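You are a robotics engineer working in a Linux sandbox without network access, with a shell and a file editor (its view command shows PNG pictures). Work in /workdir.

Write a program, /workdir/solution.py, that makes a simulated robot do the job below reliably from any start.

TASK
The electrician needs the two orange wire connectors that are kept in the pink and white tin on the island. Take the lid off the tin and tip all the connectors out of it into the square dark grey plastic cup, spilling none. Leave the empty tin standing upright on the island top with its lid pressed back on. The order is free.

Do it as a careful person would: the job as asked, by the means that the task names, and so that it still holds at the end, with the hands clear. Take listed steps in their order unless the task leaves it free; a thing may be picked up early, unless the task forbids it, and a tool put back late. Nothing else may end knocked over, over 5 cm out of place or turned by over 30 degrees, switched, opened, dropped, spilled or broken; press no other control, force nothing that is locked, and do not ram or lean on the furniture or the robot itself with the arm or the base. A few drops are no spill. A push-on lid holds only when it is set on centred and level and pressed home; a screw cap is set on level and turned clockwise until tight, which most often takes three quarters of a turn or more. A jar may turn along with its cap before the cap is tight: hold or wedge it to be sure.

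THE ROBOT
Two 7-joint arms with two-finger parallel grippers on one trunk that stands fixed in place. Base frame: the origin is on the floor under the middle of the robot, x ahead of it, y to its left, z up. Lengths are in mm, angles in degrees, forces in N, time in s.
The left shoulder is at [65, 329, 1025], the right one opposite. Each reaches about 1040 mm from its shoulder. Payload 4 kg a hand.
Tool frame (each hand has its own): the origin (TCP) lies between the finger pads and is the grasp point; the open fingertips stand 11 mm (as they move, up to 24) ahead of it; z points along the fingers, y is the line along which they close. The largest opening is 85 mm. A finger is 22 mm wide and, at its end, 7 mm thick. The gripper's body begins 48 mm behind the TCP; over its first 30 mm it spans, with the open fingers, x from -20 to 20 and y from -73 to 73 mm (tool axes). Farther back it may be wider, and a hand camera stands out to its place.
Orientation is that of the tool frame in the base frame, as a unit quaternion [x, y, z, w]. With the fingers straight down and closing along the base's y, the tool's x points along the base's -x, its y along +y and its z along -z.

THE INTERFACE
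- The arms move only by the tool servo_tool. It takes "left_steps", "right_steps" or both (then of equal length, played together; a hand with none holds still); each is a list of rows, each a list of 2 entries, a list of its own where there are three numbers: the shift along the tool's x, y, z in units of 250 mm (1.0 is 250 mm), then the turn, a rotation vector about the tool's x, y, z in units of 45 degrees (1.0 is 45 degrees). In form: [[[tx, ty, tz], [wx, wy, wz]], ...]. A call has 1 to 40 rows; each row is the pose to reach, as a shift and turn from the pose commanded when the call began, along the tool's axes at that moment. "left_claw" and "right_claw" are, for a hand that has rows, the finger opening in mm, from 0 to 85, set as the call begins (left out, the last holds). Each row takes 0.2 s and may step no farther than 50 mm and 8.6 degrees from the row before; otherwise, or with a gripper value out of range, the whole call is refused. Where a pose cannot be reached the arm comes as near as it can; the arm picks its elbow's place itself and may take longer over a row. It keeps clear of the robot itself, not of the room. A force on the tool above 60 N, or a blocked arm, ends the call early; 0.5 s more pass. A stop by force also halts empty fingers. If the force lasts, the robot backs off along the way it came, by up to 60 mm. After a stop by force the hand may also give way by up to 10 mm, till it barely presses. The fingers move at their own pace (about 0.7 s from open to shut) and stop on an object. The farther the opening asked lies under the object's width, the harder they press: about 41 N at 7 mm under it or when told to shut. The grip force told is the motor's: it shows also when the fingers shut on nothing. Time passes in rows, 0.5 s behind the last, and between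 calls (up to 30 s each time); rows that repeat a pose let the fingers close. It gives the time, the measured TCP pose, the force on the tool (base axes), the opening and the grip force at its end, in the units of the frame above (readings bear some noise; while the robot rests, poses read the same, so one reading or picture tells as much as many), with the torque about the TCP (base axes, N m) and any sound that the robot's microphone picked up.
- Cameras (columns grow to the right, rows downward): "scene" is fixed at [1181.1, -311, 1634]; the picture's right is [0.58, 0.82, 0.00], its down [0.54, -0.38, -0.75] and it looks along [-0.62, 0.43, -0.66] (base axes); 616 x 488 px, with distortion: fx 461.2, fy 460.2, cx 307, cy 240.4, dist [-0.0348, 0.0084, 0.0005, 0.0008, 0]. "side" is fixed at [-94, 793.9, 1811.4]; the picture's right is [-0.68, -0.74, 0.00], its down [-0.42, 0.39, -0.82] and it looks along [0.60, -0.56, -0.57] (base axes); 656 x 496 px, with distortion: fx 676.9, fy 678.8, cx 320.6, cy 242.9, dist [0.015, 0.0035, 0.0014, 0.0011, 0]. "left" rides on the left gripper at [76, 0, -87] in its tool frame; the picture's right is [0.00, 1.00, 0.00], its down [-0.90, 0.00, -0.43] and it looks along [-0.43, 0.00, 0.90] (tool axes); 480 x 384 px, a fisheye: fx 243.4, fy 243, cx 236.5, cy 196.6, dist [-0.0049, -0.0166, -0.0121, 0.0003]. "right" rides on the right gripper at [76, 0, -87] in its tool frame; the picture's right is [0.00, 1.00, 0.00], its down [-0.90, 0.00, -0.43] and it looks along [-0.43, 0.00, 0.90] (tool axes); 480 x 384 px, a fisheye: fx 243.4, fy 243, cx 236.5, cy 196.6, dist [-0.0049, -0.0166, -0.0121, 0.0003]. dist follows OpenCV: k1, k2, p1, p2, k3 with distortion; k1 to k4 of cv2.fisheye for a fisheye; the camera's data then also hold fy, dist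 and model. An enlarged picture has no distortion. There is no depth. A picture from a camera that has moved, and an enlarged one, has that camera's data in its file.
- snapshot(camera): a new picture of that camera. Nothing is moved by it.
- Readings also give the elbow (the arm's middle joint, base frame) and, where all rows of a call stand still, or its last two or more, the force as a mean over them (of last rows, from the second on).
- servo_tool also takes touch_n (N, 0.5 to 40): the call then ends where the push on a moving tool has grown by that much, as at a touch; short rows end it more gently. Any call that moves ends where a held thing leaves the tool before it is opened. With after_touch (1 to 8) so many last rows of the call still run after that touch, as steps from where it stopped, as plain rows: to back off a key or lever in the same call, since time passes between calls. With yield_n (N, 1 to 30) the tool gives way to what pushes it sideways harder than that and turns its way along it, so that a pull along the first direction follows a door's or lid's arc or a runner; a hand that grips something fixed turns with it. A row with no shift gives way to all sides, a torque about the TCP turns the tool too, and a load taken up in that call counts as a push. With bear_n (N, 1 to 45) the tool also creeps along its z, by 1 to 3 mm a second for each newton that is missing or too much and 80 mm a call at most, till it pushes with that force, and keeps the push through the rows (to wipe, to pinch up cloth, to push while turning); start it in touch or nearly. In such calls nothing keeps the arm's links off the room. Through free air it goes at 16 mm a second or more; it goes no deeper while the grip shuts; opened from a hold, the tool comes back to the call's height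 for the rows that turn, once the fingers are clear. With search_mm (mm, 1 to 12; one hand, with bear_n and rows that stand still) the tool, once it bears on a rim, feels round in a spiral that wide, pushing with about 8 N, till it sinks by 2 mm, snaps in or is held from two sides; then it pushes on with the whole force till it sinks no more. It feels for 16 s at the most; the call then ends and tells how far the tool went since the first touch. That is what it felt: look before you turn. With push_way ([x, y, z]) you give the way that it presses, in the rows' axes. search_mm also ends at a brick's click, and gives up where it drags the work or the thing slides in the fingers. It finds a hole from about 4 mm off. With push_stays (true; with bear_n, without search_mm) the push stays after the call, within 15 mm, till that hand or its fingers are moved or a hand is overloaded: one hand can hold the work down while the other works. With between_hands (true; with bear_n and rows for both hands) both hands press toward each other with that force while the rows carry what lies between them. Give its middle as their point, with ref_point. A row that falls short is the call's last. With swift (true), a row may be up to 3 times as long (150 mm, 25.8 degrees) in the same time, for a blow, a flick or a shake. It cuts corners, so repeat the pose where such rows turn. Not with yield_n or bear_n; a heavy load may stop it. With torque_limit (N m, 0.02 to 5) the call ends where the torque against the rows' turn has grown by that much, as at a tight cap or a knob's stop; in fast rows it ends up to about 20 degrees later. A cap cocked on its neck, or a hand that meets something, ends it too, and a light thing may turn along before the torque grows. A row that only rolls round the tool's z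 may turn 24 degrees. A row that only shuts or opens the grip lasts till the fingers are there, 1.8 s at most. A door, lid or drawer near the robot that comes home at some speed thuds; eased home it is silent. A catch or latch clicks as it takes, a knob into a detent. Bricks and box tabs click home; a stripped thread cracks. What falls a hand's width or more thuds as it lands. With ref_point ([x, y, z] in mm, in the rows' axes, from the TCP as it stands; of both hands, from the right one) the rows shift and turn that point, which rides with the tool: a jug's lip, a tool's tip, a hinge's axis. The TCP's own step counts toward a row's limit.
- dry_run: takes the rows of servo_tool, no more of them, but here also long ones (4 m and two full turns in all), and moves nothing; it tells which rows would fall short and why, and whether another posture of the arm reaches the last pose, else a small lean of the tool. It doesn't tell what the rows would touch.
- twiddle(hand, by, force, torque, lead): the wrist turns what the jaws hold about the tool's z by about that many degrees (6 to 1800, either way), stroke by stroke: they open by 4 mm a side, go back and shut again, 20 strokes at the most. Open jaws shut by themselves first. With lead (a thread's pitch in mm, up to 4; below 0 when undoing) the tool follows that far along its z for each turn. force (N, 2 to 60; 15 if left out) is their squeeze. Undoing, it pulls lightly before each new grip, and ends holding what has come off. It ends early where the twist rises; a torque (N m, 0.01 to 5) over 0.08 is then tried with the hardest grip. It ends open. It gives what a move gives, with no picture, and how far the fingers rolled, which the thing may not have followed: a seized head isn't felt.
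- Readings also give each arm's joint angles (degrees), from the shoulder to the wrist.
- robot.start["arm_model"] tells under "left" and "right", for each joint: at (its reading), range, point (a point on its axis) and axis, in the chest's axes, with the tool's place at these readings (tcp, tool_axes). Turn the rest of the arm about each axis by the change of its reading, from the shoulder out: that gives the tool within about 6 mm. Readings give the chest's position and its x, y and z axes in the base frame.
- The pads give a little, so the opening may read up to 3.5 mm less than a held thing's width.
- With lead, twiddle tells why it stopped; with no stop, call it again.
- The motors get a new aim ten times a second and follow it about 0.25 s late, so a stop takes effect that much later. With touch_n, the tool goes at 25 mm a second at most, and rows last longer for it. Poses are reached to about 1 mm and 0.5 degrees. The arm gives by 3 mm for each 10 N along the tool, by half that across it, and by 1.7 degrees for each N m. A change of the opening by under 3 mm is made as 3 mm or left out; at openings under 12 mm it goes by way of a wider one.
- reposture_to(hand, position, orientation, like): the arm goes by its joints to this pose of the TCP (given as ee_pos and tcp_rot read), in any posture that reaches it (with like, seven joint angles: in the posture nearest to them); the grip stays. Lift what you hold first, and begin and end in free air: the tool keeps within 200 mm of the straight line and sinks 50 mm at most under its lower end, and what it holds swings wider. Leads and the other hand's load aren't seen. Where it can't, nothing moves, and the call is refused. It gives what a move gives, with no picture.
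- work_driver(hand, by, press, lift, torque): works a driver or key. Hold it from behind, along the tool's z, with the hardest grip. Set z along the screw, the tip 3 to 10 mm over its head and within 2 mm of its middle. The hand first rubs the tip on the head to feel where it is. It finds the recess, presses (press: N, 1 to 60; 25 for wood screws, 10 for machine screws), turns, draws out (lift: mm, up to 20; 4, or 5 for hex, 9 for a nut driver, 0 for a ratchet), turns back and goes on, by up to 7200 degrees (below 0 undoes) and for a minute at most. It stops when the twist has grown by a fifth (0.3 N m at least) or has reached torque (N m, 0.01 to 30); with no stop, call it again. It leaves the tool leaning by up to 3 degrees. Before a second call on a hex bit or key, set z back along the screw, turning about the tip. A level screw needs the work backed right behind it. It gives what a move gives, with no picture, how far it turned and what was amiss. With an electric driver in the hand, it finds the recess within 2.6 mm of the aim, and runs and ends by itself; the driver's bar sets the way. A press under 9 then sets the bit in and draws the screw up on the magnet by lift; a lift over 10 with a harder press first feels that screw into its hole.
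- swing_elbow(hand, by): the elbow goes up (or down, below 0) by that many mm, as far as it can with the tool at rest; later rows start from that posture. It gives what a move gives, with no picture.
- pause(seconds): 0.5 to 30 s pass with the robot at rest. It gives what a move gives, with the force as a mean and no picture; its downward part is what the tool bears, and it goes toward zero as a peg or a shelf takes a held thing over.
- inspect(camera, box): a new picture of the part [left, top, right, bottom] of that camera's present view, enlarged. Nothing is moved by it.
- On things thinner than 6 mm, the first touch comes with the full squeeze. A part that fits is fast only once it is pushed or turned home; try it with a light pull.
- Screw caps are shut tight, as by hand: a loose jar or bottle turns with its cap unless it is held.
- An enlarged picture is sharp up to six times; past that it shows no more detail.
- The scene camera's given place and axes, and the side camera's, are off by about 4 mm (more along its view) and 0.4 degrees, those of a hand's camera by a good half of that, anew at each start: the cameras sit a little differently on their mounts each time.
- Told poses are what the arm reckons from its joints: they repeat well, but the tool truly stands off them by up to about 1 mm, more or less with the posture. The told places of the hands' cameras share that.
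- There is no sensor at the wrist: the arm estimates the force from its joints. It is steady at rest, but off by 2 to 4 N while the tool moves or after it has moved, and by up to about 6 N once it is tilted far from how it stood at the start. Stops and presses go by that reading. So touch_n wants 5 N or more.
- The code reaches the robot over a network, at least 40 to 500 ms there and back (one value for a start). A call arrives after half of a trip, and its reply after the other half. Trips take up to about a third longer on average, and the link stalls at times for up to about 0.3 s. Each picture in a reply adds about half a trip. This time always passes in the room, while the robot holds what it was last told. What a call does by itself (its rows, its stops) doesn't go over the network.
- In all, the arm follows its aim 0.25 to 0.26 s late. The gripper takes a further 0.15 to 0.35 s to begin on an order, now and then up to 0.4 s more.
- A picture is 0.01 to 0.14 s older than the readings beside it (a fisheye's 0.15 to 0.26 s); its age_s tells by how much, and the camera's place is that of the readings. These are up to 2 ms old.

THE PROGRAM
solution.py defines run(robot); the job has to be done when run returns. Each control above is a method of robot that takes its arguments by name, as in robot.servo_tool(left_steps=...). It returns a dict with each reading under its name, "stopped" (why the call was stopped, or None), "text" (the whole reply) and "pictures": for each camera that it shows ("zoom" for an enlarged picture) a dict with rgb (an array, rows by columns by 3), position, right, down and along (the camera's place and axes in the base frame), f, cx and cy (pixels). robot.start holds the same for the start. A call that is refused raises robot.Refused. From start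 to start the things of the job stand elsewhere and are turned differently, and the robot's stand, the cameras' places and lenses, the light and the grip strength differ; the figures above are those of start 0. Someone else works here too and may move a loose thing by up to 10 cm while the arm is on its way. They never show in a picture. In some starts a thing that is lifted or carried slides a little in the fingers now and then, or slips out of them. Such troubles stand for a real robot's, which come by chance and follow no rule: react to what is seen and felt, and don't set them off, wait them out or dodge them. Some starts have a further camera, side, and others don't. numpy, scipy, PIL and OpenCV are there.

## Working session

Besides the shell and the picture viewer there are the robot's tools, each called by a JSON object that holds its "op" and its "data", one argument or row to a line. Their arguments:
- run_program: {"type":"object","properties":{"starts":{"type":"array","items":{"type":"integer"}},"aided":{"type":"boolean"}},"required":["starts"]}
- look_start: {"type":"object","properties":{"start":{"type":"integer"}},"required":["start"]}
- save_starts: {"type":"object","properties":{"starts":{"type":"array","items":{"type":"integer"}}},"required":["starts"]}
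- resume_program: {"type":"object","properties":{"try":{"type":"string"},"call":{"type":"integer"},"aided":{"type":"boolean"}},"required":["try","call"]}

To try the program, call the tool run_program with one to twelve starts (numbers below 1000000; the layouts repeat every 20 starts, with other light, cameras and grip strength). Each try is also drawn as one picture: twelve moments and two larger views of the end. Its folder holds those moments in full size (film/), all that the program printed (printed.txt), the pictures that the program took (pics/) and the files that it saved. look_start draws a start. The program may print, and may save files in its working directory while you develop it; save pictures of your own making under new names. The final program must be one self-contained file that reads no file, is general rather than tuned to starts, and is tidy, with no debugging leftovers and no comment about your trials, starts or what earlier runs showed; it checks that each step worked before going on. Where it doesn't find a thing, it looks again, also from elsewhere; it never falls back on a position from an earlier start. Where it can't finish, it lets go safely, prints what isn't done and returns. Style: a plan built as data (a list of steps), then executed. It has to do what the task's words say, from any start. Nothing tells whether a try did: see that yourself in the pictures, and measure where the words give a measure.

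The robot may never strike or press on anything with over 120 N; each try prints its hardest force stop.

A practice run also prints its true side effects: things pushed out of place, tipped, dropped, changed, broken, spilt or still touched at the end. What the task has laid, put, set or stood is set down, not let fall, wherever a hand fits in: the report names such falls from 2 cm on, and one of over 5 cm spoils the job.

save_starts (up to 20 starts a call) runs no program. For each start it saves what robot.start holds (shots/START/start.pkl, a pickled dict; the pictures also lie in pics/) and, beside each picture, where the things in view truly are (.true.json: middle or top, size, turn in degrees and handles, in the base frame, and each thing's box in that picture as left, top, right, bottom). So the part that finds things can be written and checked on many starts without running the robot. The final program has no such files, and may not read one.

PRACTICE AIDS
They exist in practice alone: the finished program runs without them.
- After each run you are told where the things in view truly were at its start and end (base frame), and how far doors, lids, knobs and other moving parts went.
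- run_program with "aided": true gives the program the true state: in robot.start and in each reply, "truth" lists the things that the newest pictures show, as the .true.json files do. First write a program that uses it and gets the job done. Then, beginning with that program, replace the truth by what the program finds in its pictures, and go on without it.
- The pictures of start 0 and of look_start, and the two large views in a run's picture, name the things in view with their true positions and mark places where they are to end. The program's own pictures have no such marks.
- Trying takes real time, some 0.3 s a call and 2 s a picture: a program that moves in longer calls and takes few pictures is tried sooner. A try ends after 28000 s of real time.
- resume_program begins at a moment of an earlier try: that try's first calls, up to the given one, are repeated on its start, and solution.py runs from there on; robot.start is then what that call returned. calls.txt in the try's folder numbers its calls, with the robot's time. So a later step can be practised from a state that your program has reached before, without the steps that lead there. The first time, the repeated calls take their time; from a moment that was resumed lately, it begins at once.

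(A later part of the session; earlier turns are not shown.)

```bash
cd /workdir && python dev/montage.py /tmp/m4.png 4 360 $(for k in 168_left 171_left 172_zoom 175_left 176_zoom 178_left 179_zoom 182_left 185_left 186_zoom 189_left 190_zoom; do echo runs/033_start318/pics/$k.png; done); cat src/2_outlines.py
```

```text
# ---------------------------------------------------------------------------- outlines in pictures

def project(camera, points):
    """The pixels of points; NaN for those that the lens does not take in."""
    axes = np.array([camera["right"], camera["down"], camera["along"]])
    x, y, z = np.moveaxis((np.asarray(points, float) - camera["position"]) @ axes.T, -1, 0)
    spread = np.maximum(np.hypot(x, y), 1e-6)
    angle = np.arctan2(spread, z)
    angle = np.where(angle < 1.02, angle, np.nan)
    k = camera.get("dist", np.zeros(5))
    if camera.get("model") == "fisheye":
        radius = angle * np.polyval([k[3], k[2], k[1], k[0], 1], angle ** 2)
    else:
        radius = np.tan(angle) * np.polyval([k[4], k[1], k[0], 1], np.tan(angle) ** 2)
    return np.stack([camera["cx"] + camera["f"] * radius * x / spread,
                     camera["cy"] + camera.get("fy", camera["f"]) * radius * y / spread], axis=-1)


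def sample(image, camera, points):
    """The values of `image`, made from the picture of `camera`, at points; NaN out of view."""
    pixels = np.nan_to_num(project(camera, points), nan=-9).astype(np.float32)
    values = cv2.remap(np.float32(image), pixels.reshape(-1, pixels.shape[-2], 2), None, cv2.INTER_LINEAR,
                       borderMode=cv2.BORDER_CONSTANT, borderValue=(np.nan,) * 3)
    return values.reshape(pixels.shape[:-1] + image.shape[2:])


def pinkness(picture):
    """How pink each pixel is. Narrow highlights take the value of what lies on both their sides."""
    rgb = picture["rgb"].astype(np.float32)
    pink = rgb @ np.array([1, -2, 1], np.float32) / 60
    size = 2 * int(picture["f"] / 40) + 1
    lack = cv2.morphologyEx(pink, cv2.MORPH_BLACKHAT, np.ones((size, size)))
    return np.minimum(1.2, pink + lack * np.clip((rgb[..., 0] - 150) / 50, 0, 1))


def pink_hulls(picture):
    """1 within the hull of each pink patch, so that the white panels count as part of the label."""
    hulls = np.zeros(picture["rgb"].shape[:2], np.float32)
    for patch in cv2.findContours(np.uint8(pinkness(picture) > 0.3), cv2.RETR_EXTERNAL, cv2.CHAIN_APPROX_SIMPLE)[0]:
        cv2.fillConvexPoly(hulls, cv2.convexHull(patch), 1.0)
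    return hulls


def darkness(picture):
    return -picture["rgb"].astype(np.float32).mean(axis=2) / 80


class Shape:
    """A square thing. `rings` (half width, corner radius, height) can make up its outline.

    `cue` turns a picture into values that fall by about 1 across the outline, going outward.
    The thing counts as seen where the share `least` of its outline is found.
    """

    def __init__(self, name, width, height, cue, least, rings, aspect=1.0):
        self.name, self.width, self.height, self.cue, self.least = name, width, height, cue, least
        self.rings = np.array([rounded_square(*ring)[0] for ring in rings]) * (1, aspect, 1)
        self.outward = rounded_square(*rings[0])[1]

    def distances(self, pose, points):
        """How far points are from the thing, as it stands at `pose`."""
        local = pose.inverse.carry(points)
        beside = np.linalg.norm(np.maximum(np.abs(local[:, :2]) - self.width / 2 + CORNER, 0), axis=1) - CORNER
        return np.hypot(np.maximum(beside, 0), np.maximum(local[:, 2] - self.height, 0))

    def outline(self, pose, camera):
        """The points, in the thing's frame, that `camera` sees on its outline."""
        rays = self.rings - pose.inverse.carry(camera["position"])
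        slope = np.sum(rays * self.outward, axis=2) / np.abs(rays[..., 2])
        return self.rings[slope.argmax(axis=0), np.arange(len(self.outward))]


LID_RINGS = [(37.0, 14.5, 17.5), (37.9, 15.2, 16.3), (39.3, 17.0, 2.3)]
LID = Shape("lid", LID_WIDTH, LID_HEIGHT, pinkness, 0.7, LID_RINGS)
SHUT_TIN = Shape("shut tin", LID_WIDTH, LID_SEAT + LID_HEIGHT, pinkness, 0.75,
                 [(half, corner, LID_SEAT + z) for half, corner, z in LID_RINGS])
OPEN_TIN = Shape("open tin", TIN_WIDTH, TIN_HEIGHT, darkness, 0.68, [(35.6, 14.4, 112.5)])
FALLEN_TIN = Shape("fallen tin", TIN_HEIGHT, TIN_WIDTH, pink_hulls, 0.5, [(44.0, 2.0, 68.0)], 0.8)
CUP = Shape("cup", CUP_WIDTH, CUP_HEIGHT, darkness, 0.55, [(55.1, 15.0, CUP_HEIGHT), (42.0, 12.0, 2.0)], 0.956)

Sighting = namedtuple("Sighting", "shape pose quality")
STANDING = np.array([50.0, 50.0, 3.0, 0.1, 0.1, 50.0])  # how far a fit may stray, along and about each axis
LEANING = np.array([50.0, 50.0, 6.0, 10.0, 10.0, 50.0])
GRIPPED = np.array([50.0, 2.0, 50.0, 0.4, 3.0, 0.5])


def grid(*axes):
    return np.stack(np.meshgrid(*axes, indexing="ij"), axis=-1).astype(float)


def steps(reach, step):
    return np.arange(-(reach // step), reach // step + 1) * step


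def falling_edges(profiles, offsets):
    """Where along `offsets` each profile falls most steeply, and by how much it falls there."""
    falls = -ndimage.gaussian_filter1d(np.nan_to_num(np.diff(profiles, axis=-1)), 1.5, axis=-1)
    near = np.abs(np.arange(falls.shape[-1]) - falls.argmax(axis=-1)[..., None]) <= 4
    falls = np.maximum(falls, 0) * near
    middles = (offsets[1:] + offsets[:-1]) / 2
    return falls ** 2 @ middles / (np.sum(falls ** 2, axis=-1) + 1e-9), falls.sum(axis=-1)


def fit_outline(picture, image, shape, start, leeway):
    """Move `shape` from `start` till its outline lies on the edges of the cue `image`.

    The quality of the sighting is the share of the outline that finds its edge.
    """
    change = np.zeros(6)
    pixel = np.linalg.norm(start.carry(shape.height * UP) - picture["position"]) / picture["f"]
    for window in (5.0, 4.0, 2.5, 1.5, 1.5):
        pose = start.nudged(change)
        points, outward = shape.outline(pose, picture), shape.outward
        offsets = steps(window + 2 * pixel, pixel / 2)
        found, strength = falling_edges(
            sample(image, picture, pose.carry(points[:, None] + offsets[:, None] * outward[:, None])), offsets)
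        # Each edge point gives a plane through the camera, in which the outline's point should lie.
        eye = pose.inverse.carry(picture["position"])
        normals = np.cross(np.cross(UP, outward), points + found[:, None] * outward - eye)
        normals /= np.sum(normals * outward, axis=1, keepdims=True)
        jacobian = np.c_[normals, np.radians(np.cross(points, normals))]
        weights, step = np.clip(strength / 0.4, 0, 1) ** 2, np.zeros(6)
        for scale in np.geomspace(window, 0.2 * window + 0.3 * pixel, 4):
            trust = weights / (1 + ((found - jacobian @ step) / scale) ** 2) ** 2
            step = np.linalg.solve(jacobian.T * trust @ jacobian + np.diag(leeway ** -2),
                                   jacobian.T * trust @ found - change * leeway ** -2)
        change = change + step
    on_edge = (np.abs(found - jacobian @ step) < 0.6 + 0.7 * pixel) & (strength > 0.2)
    return Sighting(shape, start.nudged(change), float(on_edge.mean()))


def seek(picture, shape, poses, shifts, leeway):
    """The likeliest sightings of `shape` among `poses`, each moved by each of the grid of `shifts`."""
    image = shape.cue(picture)
    band = 0.75 * np.linalg.norm(shifts[1, 0] - shifts[0, 0])
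    scores = []
    for pose in poses:
        points = shape.outline(pose, picture)[::2]
        inside, outside = (sample(image, picture, shifts[:, :, None] + pose.carry(points + by * shape.outward[::2]))
                           for by in (-band, band))
        scores.append(np.nan_to_num(np.clip(inside - outside, -0.3, 0.7)).mean(axis=2))
    scores = np.array(scores)
    peaks = np.argwhere(scores == ndimage.maximum_filter(scores, 5))
    peaks = peaks[np.argsort(-scores[tuple(peaks.T)])[:4]]
    return [fit_outline(picture, image, shape, poses[k].shifted(shifts[i, j]), leeway) for k, i, j in peaks]


def seek_standing(picture, shape, guess, reach):
    step = np.clip(reach / 25, 3, 8)
    shifts = grid(steps(reach, step), steps(reach, step), [0])[:, :, 0]
    sightings = seek(picture, shape, [guess.spun(angle) for angle in np.arange(-90, 90, 7.5)], shifts, STANDING)
    return max(sightings, key=lambda sighting: sighting.quality)


def seek_gripped(picture, shape, guess):
    """A gripped thing can only slide and swing between the pads, which face its y axis."""
    shifts = grid(steps(14, 2.0), [0], steps(min(50, 0.6 * shape.height), 2.0))[:, 0] @ guess.R.T
    middle = Pose(shape.height / 2 * UP)
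    poses = [guess @ middle.nudged(np.array([0, 0, 0, 0, swing, 0])) @ middle.inverse for swing in steps(12, 4.0)]
    sightings = seek(picture, shape, poses, shifts, GRIPPED)
    sightings.append(fit_outline(picture, shape.cue(picture), shape, guess, GRIPPED))
    return max(sightings, key=lambda sighting: sighting.quality - sum(guess.gap_to(sighting.pose)) / 120)


def pad_offset(pictures, tool):
    """How far off the middle, along the tool's y, the camera sees the open pads.

    The brightest of several pictures shows them against a light ground. `tool` goes with the last.
    """
    image = np.min([darkness(picture) for picture in pictures], axis=0)
    offsets, signs = steps(7, 0.25), np.array([1, -1])
    pads = [grid([-11], sign * (OPEN / 2 + 1 - offsets), np.arange(-12, 5))[0].swapaxes(0, 1) for sign in signs]
    inward, strength = falling_edges(sample(image, pictures[-1], tool.carry(pads)).mean(axis=1), offsets)
    clear = strength > 0.8
    return float(np.mean((-signs * inward)[clear])) if clear.any() else 0.0
```

View /tmp/m4.png

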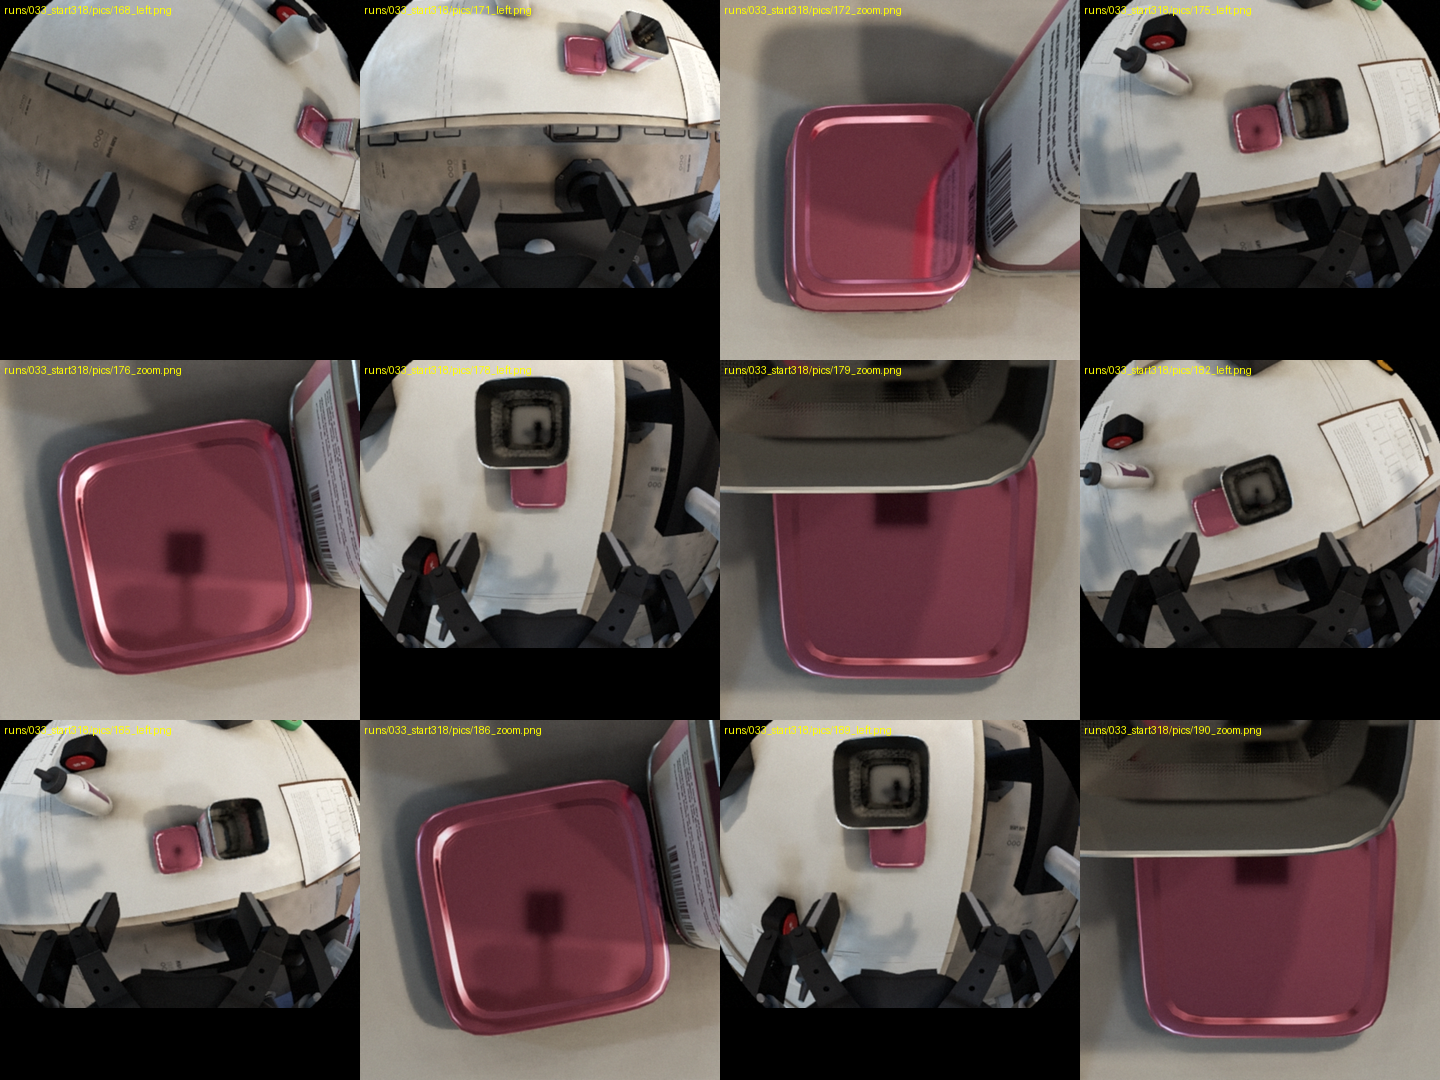

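```bash
cd /workdir && sed -n 1,440p src/5_job.py
```

```text
# ---------------------------------------------------------------------------- the job

Pour = namedtuple("Pour", "azimuth side height")


class Job:
    """What is known of the things, and the steps that act on them."""

    def __init__(self, robot):
        self.rig = Rig(robot)
        self.room = Room(np.zeros(3))
        self.worker = self.helper = self.eyes = self.bare = None
        self.tin = self.cup = None
        self.home = None  # where the tin stood when its lid came off
        self.fallen = None  # the tin's pose while it lies on its side
        self.lid = None  # its pose while it lies on the island
        self.carried = self.grip = None  # the shape in the worker's hand, and its pose in the tool frame
        self.hold_azimuth = self.pour = None
        self.surveyed = self.sure = self.poured = self.askew = self.pressed = False
        self.covered = self.settled = True
        self.doubts = set()

    # ------------------------------------------------------------------ getting about

    def things(self, *without):
        known = {"tin": (self.tin, SHUT_TIN), "lid": (self.lid, LID), "cup": (self.cup, CUP)}
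        return [thing for name, thing in known.items() if thing[0] is not None and name not in without]

    def cost(self, hand, track, *without, load=()):
        """How awkward and how tight a track of joints is; the things named are left out."""
        if track is None:
            return np.inf
        arm = self.rig.arms[hand]
        return arm.strain(track) + crowding(self.room.gap(arm.balls(track, load), self.things(*without)))

    def best_posture(self, hand, pose, way_out=(), without=()):
        """Cost, and joints at the end of `way_out`, of the best posture that reaches `pose`."""
        arm, now = self.rig.arms[hand], self.rig.joints(hand)
        path = [pose] + subdivide([pose, *way_out], 45, 10)
        options = [(np.inf, None)]
        for q in arm.postures(pose):
            track = arm.follow(path, q)
            if track is not None:
                options.append((self.cost(hand, track, *without) + np.abs(track[-1] - now).max() / 5, track[-1]))
        return min(options, key=cost_of)

    def travel(self, hand, pose, q):
        """Bring the empty hand to `pose` in a posture like `q`, over whatever is in the way."""
        rig, arm = self.rig, self.rig.arms[hand]
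        rig.lift_elbow(hand)
        now, others = rig.joints(hand), rig.balls("left" if hand == "right" else "right")
        room_needed = min(45.0, self.room.gap(arm.balls([now, q]), self.things()) - 6)
        arm_needed = min(30.0, ball_gap(arm.balls([now, q]), others) - 6)
        for height in (0, HIGH - 100, HIGH - 50, HIGH, HIGH + 60):
            path = arm.sweep([now, arm.lifted(now, height), arm.lifted(q, height), q])[:-1] + [pose]
            track = arm.follow(path, now)
            if track is None or np.abs(track[-1] - q)[4:].max() > 0.8:
                continue
            swept = arm.balls(track)
            if self.room.gap(swept, self.things()) >= room_needed and ball_gap(swept, others) >= arm_needed:
                stopped = rig.glide(hand, simplified(path))
                if stopped and "fell short" not in stopped:
                    raise Trouble(stopped)
                rig.lift_elbow(hand)
                if not stopped and np.abs(rig.joints(hand) - q).max() < 0.9:
                    return
                break
        self.rise(hand)
        above = via = arm.lifted(q, HIGH)
        try:
            rig.reposture(hand, via)
        except Trouble:
            via = np.r_[now[0], above[1:]]  # the same posture, but on the side where the arm now is
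            rig.reposture(hand, via)
        rig.move(hand, simplified(arm.sweep([via, above, q])[:-1] + [pose]))

    def rise(self, hand):
        """Take a hand that is clear of things up to the height for travel."""
        arm, now = self.rig.arms[hand], self.rig.joints(hand)
        path = arm.sweep([now, arm.lifted(now, HIGH)])
        if path:
            self.rig.move(hand, simplified(path))

    def park(self, hand, toward):
        """Put a hand high and out of the other's way, pointing `toward` a place."""
        shoulder = self.rig.arms[hand].shoulder
        aside = np.sign(shoulder[1])
        place = shoulder + 380 * heading(aside * max(aside * azimuth_of(toward - shoulder), -10))
        place[2] = HIGH + 30
        pose = Pose(place, hand_axes(azimuth_of(toward - place), 30))
        _, q = self.best_posture(hand, pose)
        if q is None:
            raise Trouble(f"there is no place to rest the {hand} hand")
        self.travel(hand, pose, q)

    def carry(self, poses, **pace):
        """Take the carried thing through `poses`."""
        self.rig.move(self.worker, [pose @ self.grip.inverse for pose in poses], **pace)

    def open_hand(self, height):
        """The worker lets go of what it has set down and draws its fingers up."""
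        rig, hand = self.rig, self.worker
        rig.jaws(hand, OPEN)
        self.carried = None
        rig.move(hand, [rig.pose(hand).raised(height)], step=8)

    # ------------------------------------------------------------------ looking

    def look_down(self, point, short, dips=(70, 56, 42)):
        """Put the worker's camera at `point`, or up to `short` nearer to the shoulder."""
        azimuth = azimuth_of(point - self.rig.arms[self.worker].shoulder)
        options = []
        for back, dip, lift in product((0, short / 2, short), dips, (0, 50)):
            pose = eye_over(point - back * heading(azimuth) + lift * UP, azimuth, dip)
            cost, q = self.best_posture(self.worker, pose)
            options.append((cost + (dips[0] - dip) / 15 + back / 30 + lift / 25, pose, q))
            if options[-1][0] < 0.7:
                break
        _, pose, q = min(options, key=cost_of)
        if q is not None:
            self.travel(self.worker, pose, q)
        return q is not None

    def find(self, shapes, guess):
        """A sighting from straight above of one of `shapes`, sought at `guess` and then round it."""
        shifts = [distance * heading(azimuth) for distance, step in ((0, 360), (150, 72), (310, 40))
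                  for azimuth in range(0, 360, step)]
        for place in [standing(*guess.p[:2], guess.yaw).shifted(shift) for shift in shifts]:
            for _ in range(3):
                sighting = self.look_down(place.p + LOOK_HEIGHT * UP, 90) and self.eyes.locate(shapes, place, 140)
                if not sighting:
                    break
                if flat_distance(upright(sighting).p, place.p) < 30:
                    return sighting
                place = upright(sighting)
        raise Trouble(f"no {' or '.join(shape.name for shape in shapes)} was found")

    def check_place(self, shape, expected, tolerance, least=None):
        """Measure a thing from where the worker is; it must still stand about where expected."""
        sighting = self.eyes.locate([shape], expected, max(40, tolerance), least)
        if not sighting or max(upright(sighting, expected.yaw).gap_to(expected)) > tolerance:
            raise Trouble(f"the {shape.name} is not where it was")
        return upright(sighting, expected.yaw)

    def check_grip(self):
        """Measure how the carried thing sits in the worker's hand."""
        grip = self.rig.holds(self.worker, self.carried.width) and self.eyes.in_hand(self.carried, self.grip)
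        if not grip:
            raise Trouble(f"the {self.carried.name} has slipped")
        self.grip = grip

    def likely_places(self):
        """Where the tin may be: by the first pictures, then by new ones as the hands look about."""
        yield from pink_places(self.rig.robot.start["pictures"].values())
        for azimuth, hand in product((0, 40, -40), self.rig.arms):
            self.park(hand, 800 * heading(azimuth))
            yield from pink_places([self.rig.picture(camera) for camera in (hand, "scene")])

    def spot_tin(self):
        """Find the tin roughly; the arm nearer to it becomes the worker."""
        arms = self.rig.arms
        for place in self.likely_places():
            self.worker, self.helper = sorted(arms, key=lambda hand: flat_distance(arms[hand].shoulder, place.p))
            self.eyes = Eyes(self.rig, self.worker)
            self.park(self.helper, place.p)
            sighting = self.look_down(place.p + SURVEY_HEIGHT * UP, 120) and self.eyes.locate([SHUT_TIN], place, 140)
            if sighting:
                self.tin = upright(sighting)
                return
        raise Trouble("the tin was not found")

    def glimpses(self):
        """Three pictures from close together, beginning where the worker is."""
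        here, pictures = self.rig.pose(self.worker), [self.eyes.picture()]
        for back, aside in ((55, 0), (25, 50)):
            self.rig.move(self.worker, [here.shifted(aside * heading(here.yaw + 90) - back * heading(here.yaw))])
            pictures.append(self.eyes.picture())
        return pictures

    def survey(self):
        """Look round the tin for the cup, for what else stands there, and for bare places."""
        outward = azimuth_of(self.tin.p - self.rig.arms[self.worker].shoulder)
        pictures, tins, cups = [], [self.tin], []
        for ahead, aside in ((-90, 110), (90, 0), (-90, -110), (60, -280), (60, 280)):
            point = self.tin.p + ahead * heading(outward) + aside * heading(outward + 90) + SURVEY_HEIGHT * UP
            if (len(pictures) < 9 or not cups) and self.look_down(point, 120, dips=(58, 44)):
                pictures += self.glimpses()
                tin = seek_standing(pictures[-3], SHUT_TIN, self.tin, 140)
                cup = seek_standing(pictures[-3], CUP, self.tin, 420)
                tins += [upright(tin)] if tin.quality >= 0.55 else []
                cups += [cup] if cup.quality >= 0.6 else []
        if not cups:
            raise Trouble("the cup was not found")
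        self.tin = self.home = tins[-1]
        self.cup = upright(max(cups, key=lambda cup: cup.quality))
        self.eyes.offset[1] += pad_offset(pictures, self.rig.pose(self.worker))
        pictures = without_hand(pictures)
        points = np.vstack([raised_points(pictures[k:k + 3]) for k in range(0, len(pictures), 3)])
        for pose, shape in [(tin, SHUT_TIN) for tin in tins] + [(upright(cup), CUP) for cup in cups]:
            points = points[shape.distances(pose, points) > 0.21 * shape.width]
        self.room = Room(self.tin.p, without_strays(points, 28.0, 80))
        self.bare = bare_places(pictures, self.tin.p)
        self.surveyed = True

    def take_stock(self):
        """See where the tin stands or lies, and whether the lid is on it or where else."""
        sighting = self.find([SHUT_TIN, OPEN_TIN, FALLEN_TIN], self.tin)
        self.fallen = fallen_pose(self.eyes.picture(), sighting.pose) if sighting.shape is FALLEN_TIN else None
        if self.fallen and not self.poured:
            self.doubts.add("the tin fell over before it was emptied, so a connector may be spilt")
        if sighting.shape is SHUT_TIN and not self.covered and self.rig.last_heard("pop", "snap") == "pop":
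            self.lid = sighting.pose @ Pose(LID_SEAT * UP)  # it has fallen onto the tin
        else:
            self.tin, self.covered = upright(sighting), sighting.shape is SHUT_TIN
            self.lid = None if self.covered else upright(self.find([LID], self.lid or self.tin))
        self.sure = True

    # ------------------------------------------------------------------ after a slip

    def lid_on_rim(self):
        return self.lid is not None and self.lid.p[2] > ISLAND_TOP + TIN_HEIGHT / 2

    def lift_fallen_lid(self):
        """Take the lid off the tin's rim, leaning the hand as the lid leans."""
        rig, hand, options = self.rig, self.worker, []
        for lid in quarter_turns(self.lid):
            grip = lid_grip(lid, lid.yaw)
            level = Pose(grip.p + 55 * UP, hand_axes(lid.yaw, 90))
            cost, q = self.best_posture(hand, grip, [level], ["tin", "lid"])
            options.append((cost + 20 * abs(lid.R[2, 1]), lid, level, q))
        lid, level, q = cheapest(options, "the lid is out of reach")
        self.travel(hand, level, q)
        self.grip_lid(lid, lid.yaw)
        self.carried = LID
        rig.move(hand, [rig.pose(hand).raised(30), level], step=8, turn=4)
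        self.check_grip()

    def tin_in_place(self):
        if self.covered:
            return True
        return not self.fallen and flat_distance(self.tin.p, self.home.p) <= 15 and (self.settled or not self.poured)

    def fetch_tin(self):
        """Stand the open tin in its old place. One that lies too far out for that is first laid there crosswise."""
        rig, hand, arm = self.rig, self.worker, self.rig.arms[self.worker]
        self.cup, self.pour = upright(self.find([CUP], self.cup)), None
        outward = azimuth_of(self.home.p - arm.shoulder)
        crosswise = [lying(*self.home.p[:2], outward + turn) for turn in (-90, 90)]
        goals = dict.fromkeys((25, 12, 0), quarter_turns(self.home))
        if self.fallen and all(max(self.fallen.gap_to(goal)) > 20 for goal in crosswise):
            goals |= dict.fromkeys((-25, -45), crosswise)
        options = []
        for start, dip in product([self.fallen] if self.fallen else quarter_turns(self.tin), goals):
            grip = side_grip(ORIGIN, 0, dip)
            for q, goal, height in product(arm.postures(start.raised(130) @ grip), goals[dip], (40, 130, 220)):
                way = [start.raised(130), start, start.raised(height), goal.raised(height), goal, goal.raised(100)]
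                way = [pose @ grip for pose in way]
                path = subdivide(way, 45, 10)
                aloft = tin_balls([pose @ grip.inverse for pose in subdivide(way[2:4], 30, 10)])
                cost = self.cost(hand, arm.follow(path, q), "tin") + crowding(self.room.gap(aloft, self.things("tin")))
                options.append((cost + len(path) / 4 - dip / 3, start, way, q))
        start, way, q = cheapest(options, "there is no way to take the tin where it is")
        self.travel(hand, way[0], q)
        self.grip_tin(start, way[1])
        rig.move(hand, way[2:4], step=20, turn=5)
        self.tin = self.home
        self.set_down(way[4])

    # ------------------------------------------------------------------ taking the lid off

    def steady_tin(self):
        """The helper takes the tin by its waist while the worker watches from above."""
        rig, options = self.rig, []
        for azimuth, height in product(self.tin.yaw + 90 * np.arange(4), (95, 55)):
            grip = side_grip(self.tin, azimuth, HOLD_DIP)
            before = grip.drawn_back(80)
            waiting = before.shifted(150 * UP - 70 * heading(azimuth))
            top = lid_grip(self.tin.raised(LID_SEAT), azimuth)
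            hold_cost, hold_q = self.best_posture(self.helper, grip, [before, waiting], ["tin"])
            top_cost, top_q = self.best_posture(self.worker, top, [top.raised(height)], ["tin"])
            if hold_q is not None and top_q is not None:
                apart = ball_gap(rig.arms[self.helper].balls([hold_q]), rig.arms[self.worker].balls([top_q]))
                cost = hold_cost + top_cost + crowding(apart) - height / 20
                options.append((cost, azimuth, waiting, hold_q, top.raised(height), top_q))
        self.hold_azimuth, waiting, hold_q, watch, top_q = cheapest(options, "the two hands cannot both reach the tin")
        self.travel(self.worker, watch, top_q)
        self.travel(self.helper, waiting, hold_q)

        self.tin = self.check_place(SHUT_TIN, self.tin, 20)
        grip = side_grip(self.tin, nearest_face(self.tin, self.hold_azimuth), HOLD_DIP)
        rig.move(self.helper, [grip.drawn_back(80)], step=25)
        self.tin = self.check_place(SHUT_TIN, self.tin, 4)
        if rig.feel(self.helper, grip, force=8, step=5):
            raise Trouble("the helper's fingers met the tin")
        self.tin = self.check_place(SHUT_TIN, self.tin, 8)
        rig.jaws(self.helper, TIN_WIDTH - 10)
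        if not rig.holds(self.helper, TIN_WIDTH):
            raise Trouble("the helper's fingers did not close on the tin")

    def grip_lid(self, lid, azimuth):
        """Lower the worker's fingers round the lid, which leaves them little room, and grip it."""
        rig, hand = self.rig, self.worker
        lid = lid.spun(90 * round((azimuth - lid.yaw) / 90))
        aim = lid_grip(lid, lid.yaw)
        for _ in range(6):
            rig.move(hand, [aim.drawn_back(26)], step=15)
            unloaded = rig.moment(hand)
            if not rig.feel(hand, aim, force=8) or rig.pose(hand).p[2] < aim.p[2] + 4:
                break
            rig.stay(hand, 3, bear_n=14)
            across = aim.R[:, 1]  # the moment tells which finger stands on the lid
            aim = aim.shifted(1.5 * across * np.sign((rig.moment(hand) - unloaded) @ np.cross(across, UP)))
        else:
            raise Trouble("the fingers did not go down round the lid")
        rig.jaws(hand, LID_WIDTH - 10)
        if not rig.holds(hand, LID_WIDTH):
            raise Trouble("the fingers did not close on the lid")
        self.grip = rig.pose(hand).inverse @ lid

    def pull_lid(self):
        rig, hand = self.rig, self.worker
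        self.tin = self.home = self.check_place(SHUT_TIN, self.tin, 10)
        self.grip_lid(self.tin.raised(LID_SEAT), self.hold_azimuth)
        start = rig.pose(hand)
        rig.move(hand, [start.raised(25)], step=4)
        self.carried, self.covered, self.askew = LID, False, False
        rig.move(hand, [start.raised(45)], step=15)
        self.check_grip()

    def lay_lid_down(self):
        rig, hand, arm = self.rig, self.worker, self.rig.arms[self.worker]
        here, helper = rig.pose(hand), rig.balls(self.helper)
        options = []
        for place, rise in product(self.bare, (0, 70)):
            if not 135 < flat_distance(place, self.tin.p) < 380 or flat_distance(place, self.cup.p) < 150:
                continue
            down = Pose(place + LID_GRIP_HEIGHT * UP, here.R)
            way = [here.raised(rise), down.raised(here.p[2] + rise - down.p[2])]
            track = arm.follow(subdivide([here, *way, down], 30, 8), rig.joints(hand))
            if track is not None:
                swept, lowering = arm.balls(track, LID_BALLS), arm.balls(track[-4:], LID_BALLS)
                tight = min(self.room.gap(swept, self.things("tin", "lid"), floor=0), ball_gap(lowering, helper),
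                            self.room.gap(lowering, self.things("lid"), floor=0))
                cost = arm.strain(track) + crowding(tight) + flat_distance(place, self.tin.p) / 100 + rise / 25
                options.append((cost, way, down))
        way, down = cheapest(options, "there is no free place for the lid")
        self.lid = standing(*down.p[:2], (down @ self.grip).yaw)
        rig.move(hand, [*way, down.raised(35)], step=25)
        if not rig.feel(hand, down.raised(-5)):
            raise Trouble("the lid did not meet the island")
        self.open_hand(30)
        rig.move(hand, way[1:])

    def release_tin(self):
        rig, hand = self.rig, self.helper
        rig.jaws(hand, OPEN)
        here = rig.pose(hand)
        before = here.drawn_back(80)
        rig.move(hand, [before], step=20)
        rig.move(hand, [before.shifted(150 * UP - 70 * heading(azimuth_of(here.R[:, 2])))])
        self.park(hand, self.cup.p)

    # ------------------------------------------------------------------ pouring

    def pour_path(self, tin, grip, pour):
        """The tin's poses from where it stands to above the cup, and from there to fully tipped."""
        tipping = [pouring_tin(self.cup, grip, pour.azimuth, pour.side, tilt) for tilt in np.linspace(0, POUR_TILT, 15)]
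        lifted = tin.raised(pour.height - tin.p[2])
        return [tin, lifted, tipping[0].raised(pour.height - tipping[0].p[2]), tipping[0]], tipping

    def pour_cost(self, path, grip, q):
        """The cost of taking the tin along `path`, beginning in a posture like `q`."""
        arm = self.rig.arms[self.worker]
        track = arm.follow([pose @ grip for pose in path], q)
        if track is None:
            return np.inf
        balls = arm.balls(track)
        return (arm.strain(track) + crowding(self.room.gap(np.vstack([balls, tin_balls(path)])))
                + crowding(self.room.gap(balls, self.things("tin")), 15))

    def best_pour(self, tin, grip, q, limit=np.inf):
        """The cheapest pour under `limit`. The arm picks its elbow's place itself, so either side is allowed for."""
        outward = azimuth_of(self.cup.p - self.rig.arms[self.worker].shoulder)
        best = (np.inf, None)
        for swing, side, height in product((0, -25, 25, -50, 50), (45, -45, 70, -70), (130, 220)):
            pour = Pour(outward + swing, side, ISLAND_TOP + height)
            carrying, tipping = self.pour_path(tin, grip, pour)
            path = carrying[1:2] + subdivide(carrying[1:], 40, 10) + tipping[1:]
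            cost = abs(swing) / 50 + (abs(side) - 45) / 4 + (height - 130) / 45
            for swivel, most in ((0, np.inf), (-0.7, 12), (0.7, 12)):
                if cost < limit:
                    cost += min(most, self.pour_cost(path, grip, q + swivel * np.eye(7)[2]) / 2)
            if cost < limit:
                best, limit = (cost, pour), cost
        return best

    def choose_grip(self):
        """From which side, how steeply and in which posture the tin is best taken for pouring."""
        hand, arm = self.worker, self.rig.arms[self.worker]
        grips = []
        for tin, dip in product(quarter_turns(self.tin), (25.0, 33.0)):
            tool = side_grip(tin, tin.yaw, dip)
            for q in arm.postures(tool):
                track = arm.follow(subdivide([tool, tool.raised(1), tool.raised(130)], 45, 8), q)
                if track is not None:
                    grips.append((self.cost(hand, track, "tin") + (dip - 25) / 8, tin, dip, track[-1]))
        best = (np.inf,)
        for grip_cost, tin, dip, q in sorted(grips, key=cost_of):
            if grip_cost < best[0]:
                cost, pour = self.best_pour(tin, side_grip(ORIGIN, 0, dip), q, best[0] - grip_cost)
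                best = min(best, (grip_cost + cost, tin, dip, q, pour), key=cost_of)
        return cheapest([best], "no way to pour is within reach")

    def take_tin(self):
        rig, hand = self.rig, self.worker
        self.cup = upright(self.find([CUP], self.cup))
        self.tin = upright(self.find([OPEN_TIN], self.tin))
        self.tin, dip, q, self.pour = self.choose_grip()
        self.travel(hand, side_grip(self.tin, self.tin.yaw, dip).raised(130), q)
        for tolerance in (20, 6):
            self.tin = self.check_place(OPEN_TIN, self.tin, tolerance)
            tool = side_grip(self.tin, self.tin.yaw, dip)
            rig.move(hand, [tool.raised(88)], step=15)
        self.grip_tin(self.tin, tool)
        self.check_grip()
        self.pour = self.best_pour(self.tin, self.grip.inverse, rig.joints(hand))[1] or self.pour

    def grip_tin(self, tin, tool):
        rig, hand = self.rig, self.worker
        if rig.feel(hand, tool, force=8, step=5):
            raise Trouble("a finger met the tin")
        rig.jaws(hand, TIN_WIDTH - 10)
        if not rig.holds(hand, TIN_WIDTH):
            raise Trouble("the fingers did not close on the tin")
        self.carried, self.grip = OPEN_TIN, rig.pose(hand).inverse @ tin
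        self.settled = False

    def set_down(self, tool):
        """Lower the tin till it touches the island, with the tool about at that pose, and let go."""
        if not self.rig.feel(self.worker, tool.raised(-20), step=4):
```

```bash
cd /workdir && sed -n 440,560p src/5_job.py; cat src/4_room.py
```

```text
        if not self.rig.feel(self.worker, tool.raised(-20), step=4):
            raise Trouble("the tin did not meet the island")
        self.settled = True
        self.open_hand(100)

    def empty_tin(self):
        """Tip the tin over the cup. Part way, before anything slides, the camera sees into both."""
        carrying, tipping = self.pour_path(self.tin, self.grip.inverse, self.pour)
        self.carry(carrying[1:2], step=15)
        self.check_grip()
        if self.grip.inverse.p[2] > TIN_HEIGHT - 30:
            raise Trouble("the tin has slid too far down in the fingers")
        self.carry(carrying[2:] + tipping[1:7], step=25, turn=6)
        self.check_grip()
        for _ in range(2):
            self.check_place(CUP, self.cup, 13, least=0.42)
            self.carry(tipping[7:], step=15, turn=3)
            self.rig.stay(self.worker, 5)
            self.carry(tipping[-2:5:-1], step=25, turn=6)
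            self.check_grip()
            self.poured = orange_share(self.eyes.picture(), OPEN_TIN, self.rig.pose(self.worker) @ self.grip) < 0.01
            if self.poured:
                return

    def stand_tin(self):
        """Right the tin, however far it is tipped, and set it down where it stood."""
        now = self.rig.pose(self.worker) @ self.grip
        carrying, tipping = self.pour_path(self.tin, self.grip.inverse, self.pour)
        if flat_distance(now.p, self.tin.p) > 25:
            way_back = [pose for pose in tipping[::-1] if pose.R[2, 2] > now.R[2, 2] + 0.02]
            self.carry(way_back + (carrying[2:0:-1] if way_back else carrying[1:2]), step=25, turn=6)
            self.grip = self.eyes.in_hand(OPEN_TIN, self.grip) or self.grip
            self.carry([self.tin.raised(CUP_HEIGHT + 10)], step=20)
        self.set_down(self.tin @ self.grip.inverse)

    def check_cup(self):
        self.cup = upright(self.find([CUP], self.cup))
        filled = orange_share(self.eyes.picture(), CUP, self.cup) > 0.003
        if not (filled or self.poured):
            raise Trouble("the connectors are still in the tin")
        if not (filled and self.poured):
            self.doubts.add("the tin may not be empty" if filled else "no connector can be seen in the cup")
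        self.poured = True
        self.tin = upright(self.find([OPEN_TIN], self.tin))

    # ------------------------------------------------------------------ putting the lid back

    def take_lid(self):
        """Pick the lid up and bring it to where the camera sees the tin past it."""
        rig, hand, arm = self.rig, self.worker, self.rig.arms[self.worker]
        options = []
        for azimuth in self.lid.yaw + 90 * np.arange(4):
            grip = lid_grip(self.lid, azimuth)
            seat = standing(*self.tin.p[:2], nearest_face(self.tin, azimuth)).raised(LID_SEAT)
            onto = [pose @ lid_grip(ORIGIN, 0) for pose in hooking_lid(seat, arm.shoulder)]
            sight = eye_over(self.tin.p + SIGHT_HEIGHT * UP, seat.yaw)
            cost, q = self.best_posture(hand, grip.raised(35), [grip.raised(150)], ["lid"])
            for rise in (0, 70) if q is not None else ():
                way = [grip.raised(150 + rise), sight.raised(rise)]
                track = arm.follow(subdivide([grip.raised(150), *way, sight, *onto], 30, 8), q)
                carrying = self.cost(hand, track, "tin", "lid", load=LID_BALLS)
                options.append((cost + carrying + rise / 25, azimuth, way, q))
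        azimuth, way, q = cheapest(options, "there is no way to take the lid to the tin")
        self.lid = standing(*self.lid.p[:2], azimuth)
        self.travel(hand, lid_grip(self.lid, azimuth).raised(150), q)
        self.lid = self.check_place(LID, self.lid, 25)
        rig.move(hand, [lid_grip(self.lid, self.lid.yaw).raised(55)], step=30)
        self.lid = self.check_place(LID, self.lid, 8)
        self.grip_lid(self.lid, azimuth)
        self.carried, felt = LID, self.grip
        self.check_grip()
        self.eyes.offset[2] += self.grip.p[2] - felt.p[2]  # the lid's height is known while it lies on the island
        rig.move(hand, way[:1], step=15)
        self.check_grip()
        rig.move(hand, way[1:], step=25)

    def set_lid_on(self):
        """Measure the tin past the held lid, ease the lid over the rim and let go once it is seen to sit."""
        rig, hand = self.rig, self.worker
        self.tin = standing(*self.tin.p[:2], nearest_face(self.tin, (rig.pose(hand) @ self.grip).yaw))
        for _ in range(5):
            rig.move(hand, [eye_over(self.tin.p + SIGHT_HEIGHT * UP, self.tin.yaw)], step=25)
            self.check_grip()
            expected, self.tin = self.tin, self.check_place(OPEN_TIN, self.tin, 120)
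            if max(self.tin.gap_to(expected)) > 15:
                continue
            seat = self.tin.raised(LID_SEAT)
            way = [pose @ self.grip.inverse for pose in hooking_lid(seat, rig.arms[hand].shoulder)]
            rig.move(hand, [way[0].raised(14), way[0]], step=20, turn=4)
            touched = rig.feel(hand, *way[1:], force=8, step=2) or rig.feel(hand, way[-1].raised(-16), step=2)
            self.check_grip()
            lid = rig.pose(hand) @ self.grip
            if touched and lid.p[2] < seat.p[2] + 6 and not lid.leans:
                self.open_hand(55)
                self.lid, self.covered = None, True
                return
            rig.move(hand, [rig.pose(hand).raised(45)], step=8)
        raise Trouble("the lid did not go down round the tin's rim")

    def press_lid(self):
        """Press on the middle of the lid with the shut fingertips till it has snapped home."""
        rig, hand = self.rig, self.worker
        options = []
        for azimuth in self.tin.yaw + 90 * np.arange(4):
            top = lid_grip(self.tin.raised(LID_SEAT), azimuth)
            options.append((*self.best_posture(hand, top.raised(25), [top.raised(55)], ["tin"]), top))
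        q, top = cheapest(options, "the tin is out of reach")
        if flat_distance(rig.pose(hand).p, top.p) > 12 or rig.pose(hand).p[2] > top.p[2] + 80:
            self.travel(hand, top.raised(55), q)
        self.tin = self.check_place(SHUT_TIN, self.tin, 15)
        rig.jaws(hand, 0)
        top = Pose(self.tin.p + (SHUT_TIN.height + SHUT_FINGERTIP) * UP, hand_axes(rig.pose(hand).yaw, 90))
        rig.move(hand, [top.raised(20)], step=20)
        if not rig.feel(hand, top.raised(-8)):
            raise Trouble("the fingertips did not meet the lid")
        self.askew = rig.pose(hand).p[2] > top.p[2] + 5
        if self.askew:
            raise Trouble("the lid sits askew")
        for force in (15, 30, 42):
            if force <= 30 or rig.last_heard("pop", "snap") != "snap":
                rig.stay(hand, 5, bear_n=force)
# ---------------------------------------------------------------------------- keeping clear

class Room:
    """The island top and what stands on it, apart from the things of the job."""

    CELL, REACH, TALLEST = 6.0, 520.0, 260.0

    def __init__(self, middle, points=()):
        """`points` lie on the edges of things; each stands for a stump, somewhat taller for safety."""
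        self.corner = np.array([middle[0] - self.REACH, middle[1] - self.REACH, ISLAND_TOP])
        side, layers = int(2 * self.REACH / self.CELL), int(self.TALLEST / self.CELL)
        heights = np.zeros((side, side))
        for x, y, z in np.reshape(points, (-1, 3)) - self.corner:
            i, j = int(round(x / self.CELL)), int(round(y / self.CELL))
            if 0 <= i < side and 0 <= j < side:
                heights[i, j] = max(heights[i, j], 1.15 * z)
        tips = heights.copy()
        for radius in (1, 2, 3):
            disc = cv2.getStructuringElement(cv2.MORPH_ELLIPSE, (2 * radius + 1, 2 * radius + 1))
            heights = np.maximum(heights, cv2.dilate(tips, disc) - 15 * (radius - 1))
        free = np.arange(layers) * self.CELL >= heights[..., None]
        free[0, 0, 0] = False
        self.field = ndimage.distance_transform_edt(free) * self.CELL

    def gap(self, balls, things=(), floor=ISLAND_TOP):
        """The smallest gap between `balls` and the room, the `floor` or `things`, each a pose and a shape."""
        centres, radii = balls[:, :3], balls[:, 3]
        cells = (centres - self.corner) / self.CELL
        above = np.maximum(0, cells[:, 2] - self.field.shape[2] + 1) * self.CELL
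        distances = ndimage.map_coordinates(self.field, cells.T, order=1, mode="nearest") + above
        distances = np.minimum(distances, centres[:, 2] - floor)
        for pose, shape in things:
            distances = np.minimum(distances, shape.distances(pose, centres))
        return float((distances - radii).min())


def crowding(gap, wanted=35.0):
    """A cost that grows as a gap shrinks. The shapes are drawn large, so a slight overlap is not ruled out."""
    return 20 * max(0.0, 1 - gap / wanted) ** 2 + 3 * max(0.0, -gap) if gap > -15 else np.inf


def cost_of(option):
    return option[0]


def cheapest(options, lack):
    """What follows the cost in the best of `options`. If none can be done, `lack` is the trouble."""
    cost, *choice = min(options, key=cost_of, default=[np.inf])
    if np.isinf(cost):
        raise Trouble(lack)
    return choice


def tin_balls(poses):
    corners = np.array([(x, y, z) for x in (-17, 17) for y in (-17, 17) for z in (20, 56, 93)], float)
    centres = np.vstack([pose.carry(corners) for pose in poses])
    return np.c_[centres, np.full(len(centres), 27.0)]


# ---------------------------------------------------------------------------- grips and the pour

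HIGH = ISLAND_TOP + 310  # height of the tool for changing an arm's posture
SURVEY_HEIGHT, LOOK_HEIGHT = 440.0, 320.0  # of the camera above the island
HOLD_DIP = 15.0
POUR_TILT = 140.0
SIGHT_HEIGHT = 248.0  # of the camera above the island, for measuring the tin past the held lid
LID_GRIP_HEIGHT = 11.0  # of the tool above the lid's lower edge


def side_grip(tin, azimuth, dip):
    """The tool's pose round the tin's waist, with the palm clear of the wall and the wrist of the island."""
    steeper = abs(dip) - HOLD_DIP
    set_back, height = 5 + 0.4 * steeper, 56 - 1.5 * min(0.0, steeper)
    return Pose(tin.p + height * UP - set_back * heading(azimuth), hand_axes(azimuth, dip))


def lid_grip(lid, azimuth):
    return lid.spun(azimuth - lid.yaw) @ Pose(LID_GRIP_HEIGHT * UP, hand_axes(0, 90))


def nearest_face(thing, azimuth):
    """The azimuth square to one of a square thing's sides that lies nearest to `azimuth`."""
    return azimuth + (thing.yaw - azimuth + 45) % 90 - 45


def quarter_turns(thing):
    return [thing.spun(angle) for angle in (0, 90, 180, 270)]


def upright(sighting, azimuth=0.0):
    """The pose on the island of a thing under its sighted top, its x along the side nearest to `azimuth`."""
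    top = sighting.pose.carry((sighting.shape.height - LID_HEIGHT / 2) * UP)
    return standing(*top[:2], nearest_face(sighting.pose, azimuth))


def eye_over(point, azimuth, dip=90.0):
    """The tool's pose that puts its camera at `point`."""
    axes = hand_axes(azimuth, dip)
    return Pose(point - axes @ CAMERA_PLACE, axes)


def hooking_lid(seat, toward):
    """The lid's poses as it is hooked over the rim's corner nearest `toward`, drawn against it and levelled."""
    outward = heading(nearest_face(seat, azimuth_of(toward - seat.p) - 45) + 45)
    poses = []
    for aside, height, tilt in ((3.5, 26, 10), (3.5, 11.5, 10), (-3.5, 11.5, 10), (-3.5, 11.5, 0), (-2.5, 7, 0)):
        R = turning(np.cross(UP, outward), tilt)
        poses.append(Pose(seat.p + (48 + aside) * outward + height * UP - 48 * R @ outward, R @ seat.R))
    return poses


def pouring_tin(cup, grip, azimuth, side, tilt):
    """The tin's pose when tipped by `tilt`, with the lowest part of its mouth over the cup.

    `grip` is the tool's pose in the tin's frame, whose x points away from the hand. The tin tips
    toward the azimuth `side` of that frame, while the hand keeps pointing along `azimuth`.
    """
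    outward = heading(side)
    R = turning(np.cross(UP, outward), tilt)
    spin = turning(UP, azimuth - azimuth_of(R @ grip.R[:, 2]))
    spout = 48 * outward + TIN_HEIGHT * UP
    clearance = np.interp(tilt, [0, 60, 100], [45, 32, 22]) + max(0.0, TIN_HEIGHT * np.cos(np.radians(tilt)))
    target = cup.p + (CUP_HEIGHT + clearance) * UP - 15 * spin @ outward
    return Pose(target - spin @ R @ spout, spin @ R)
```

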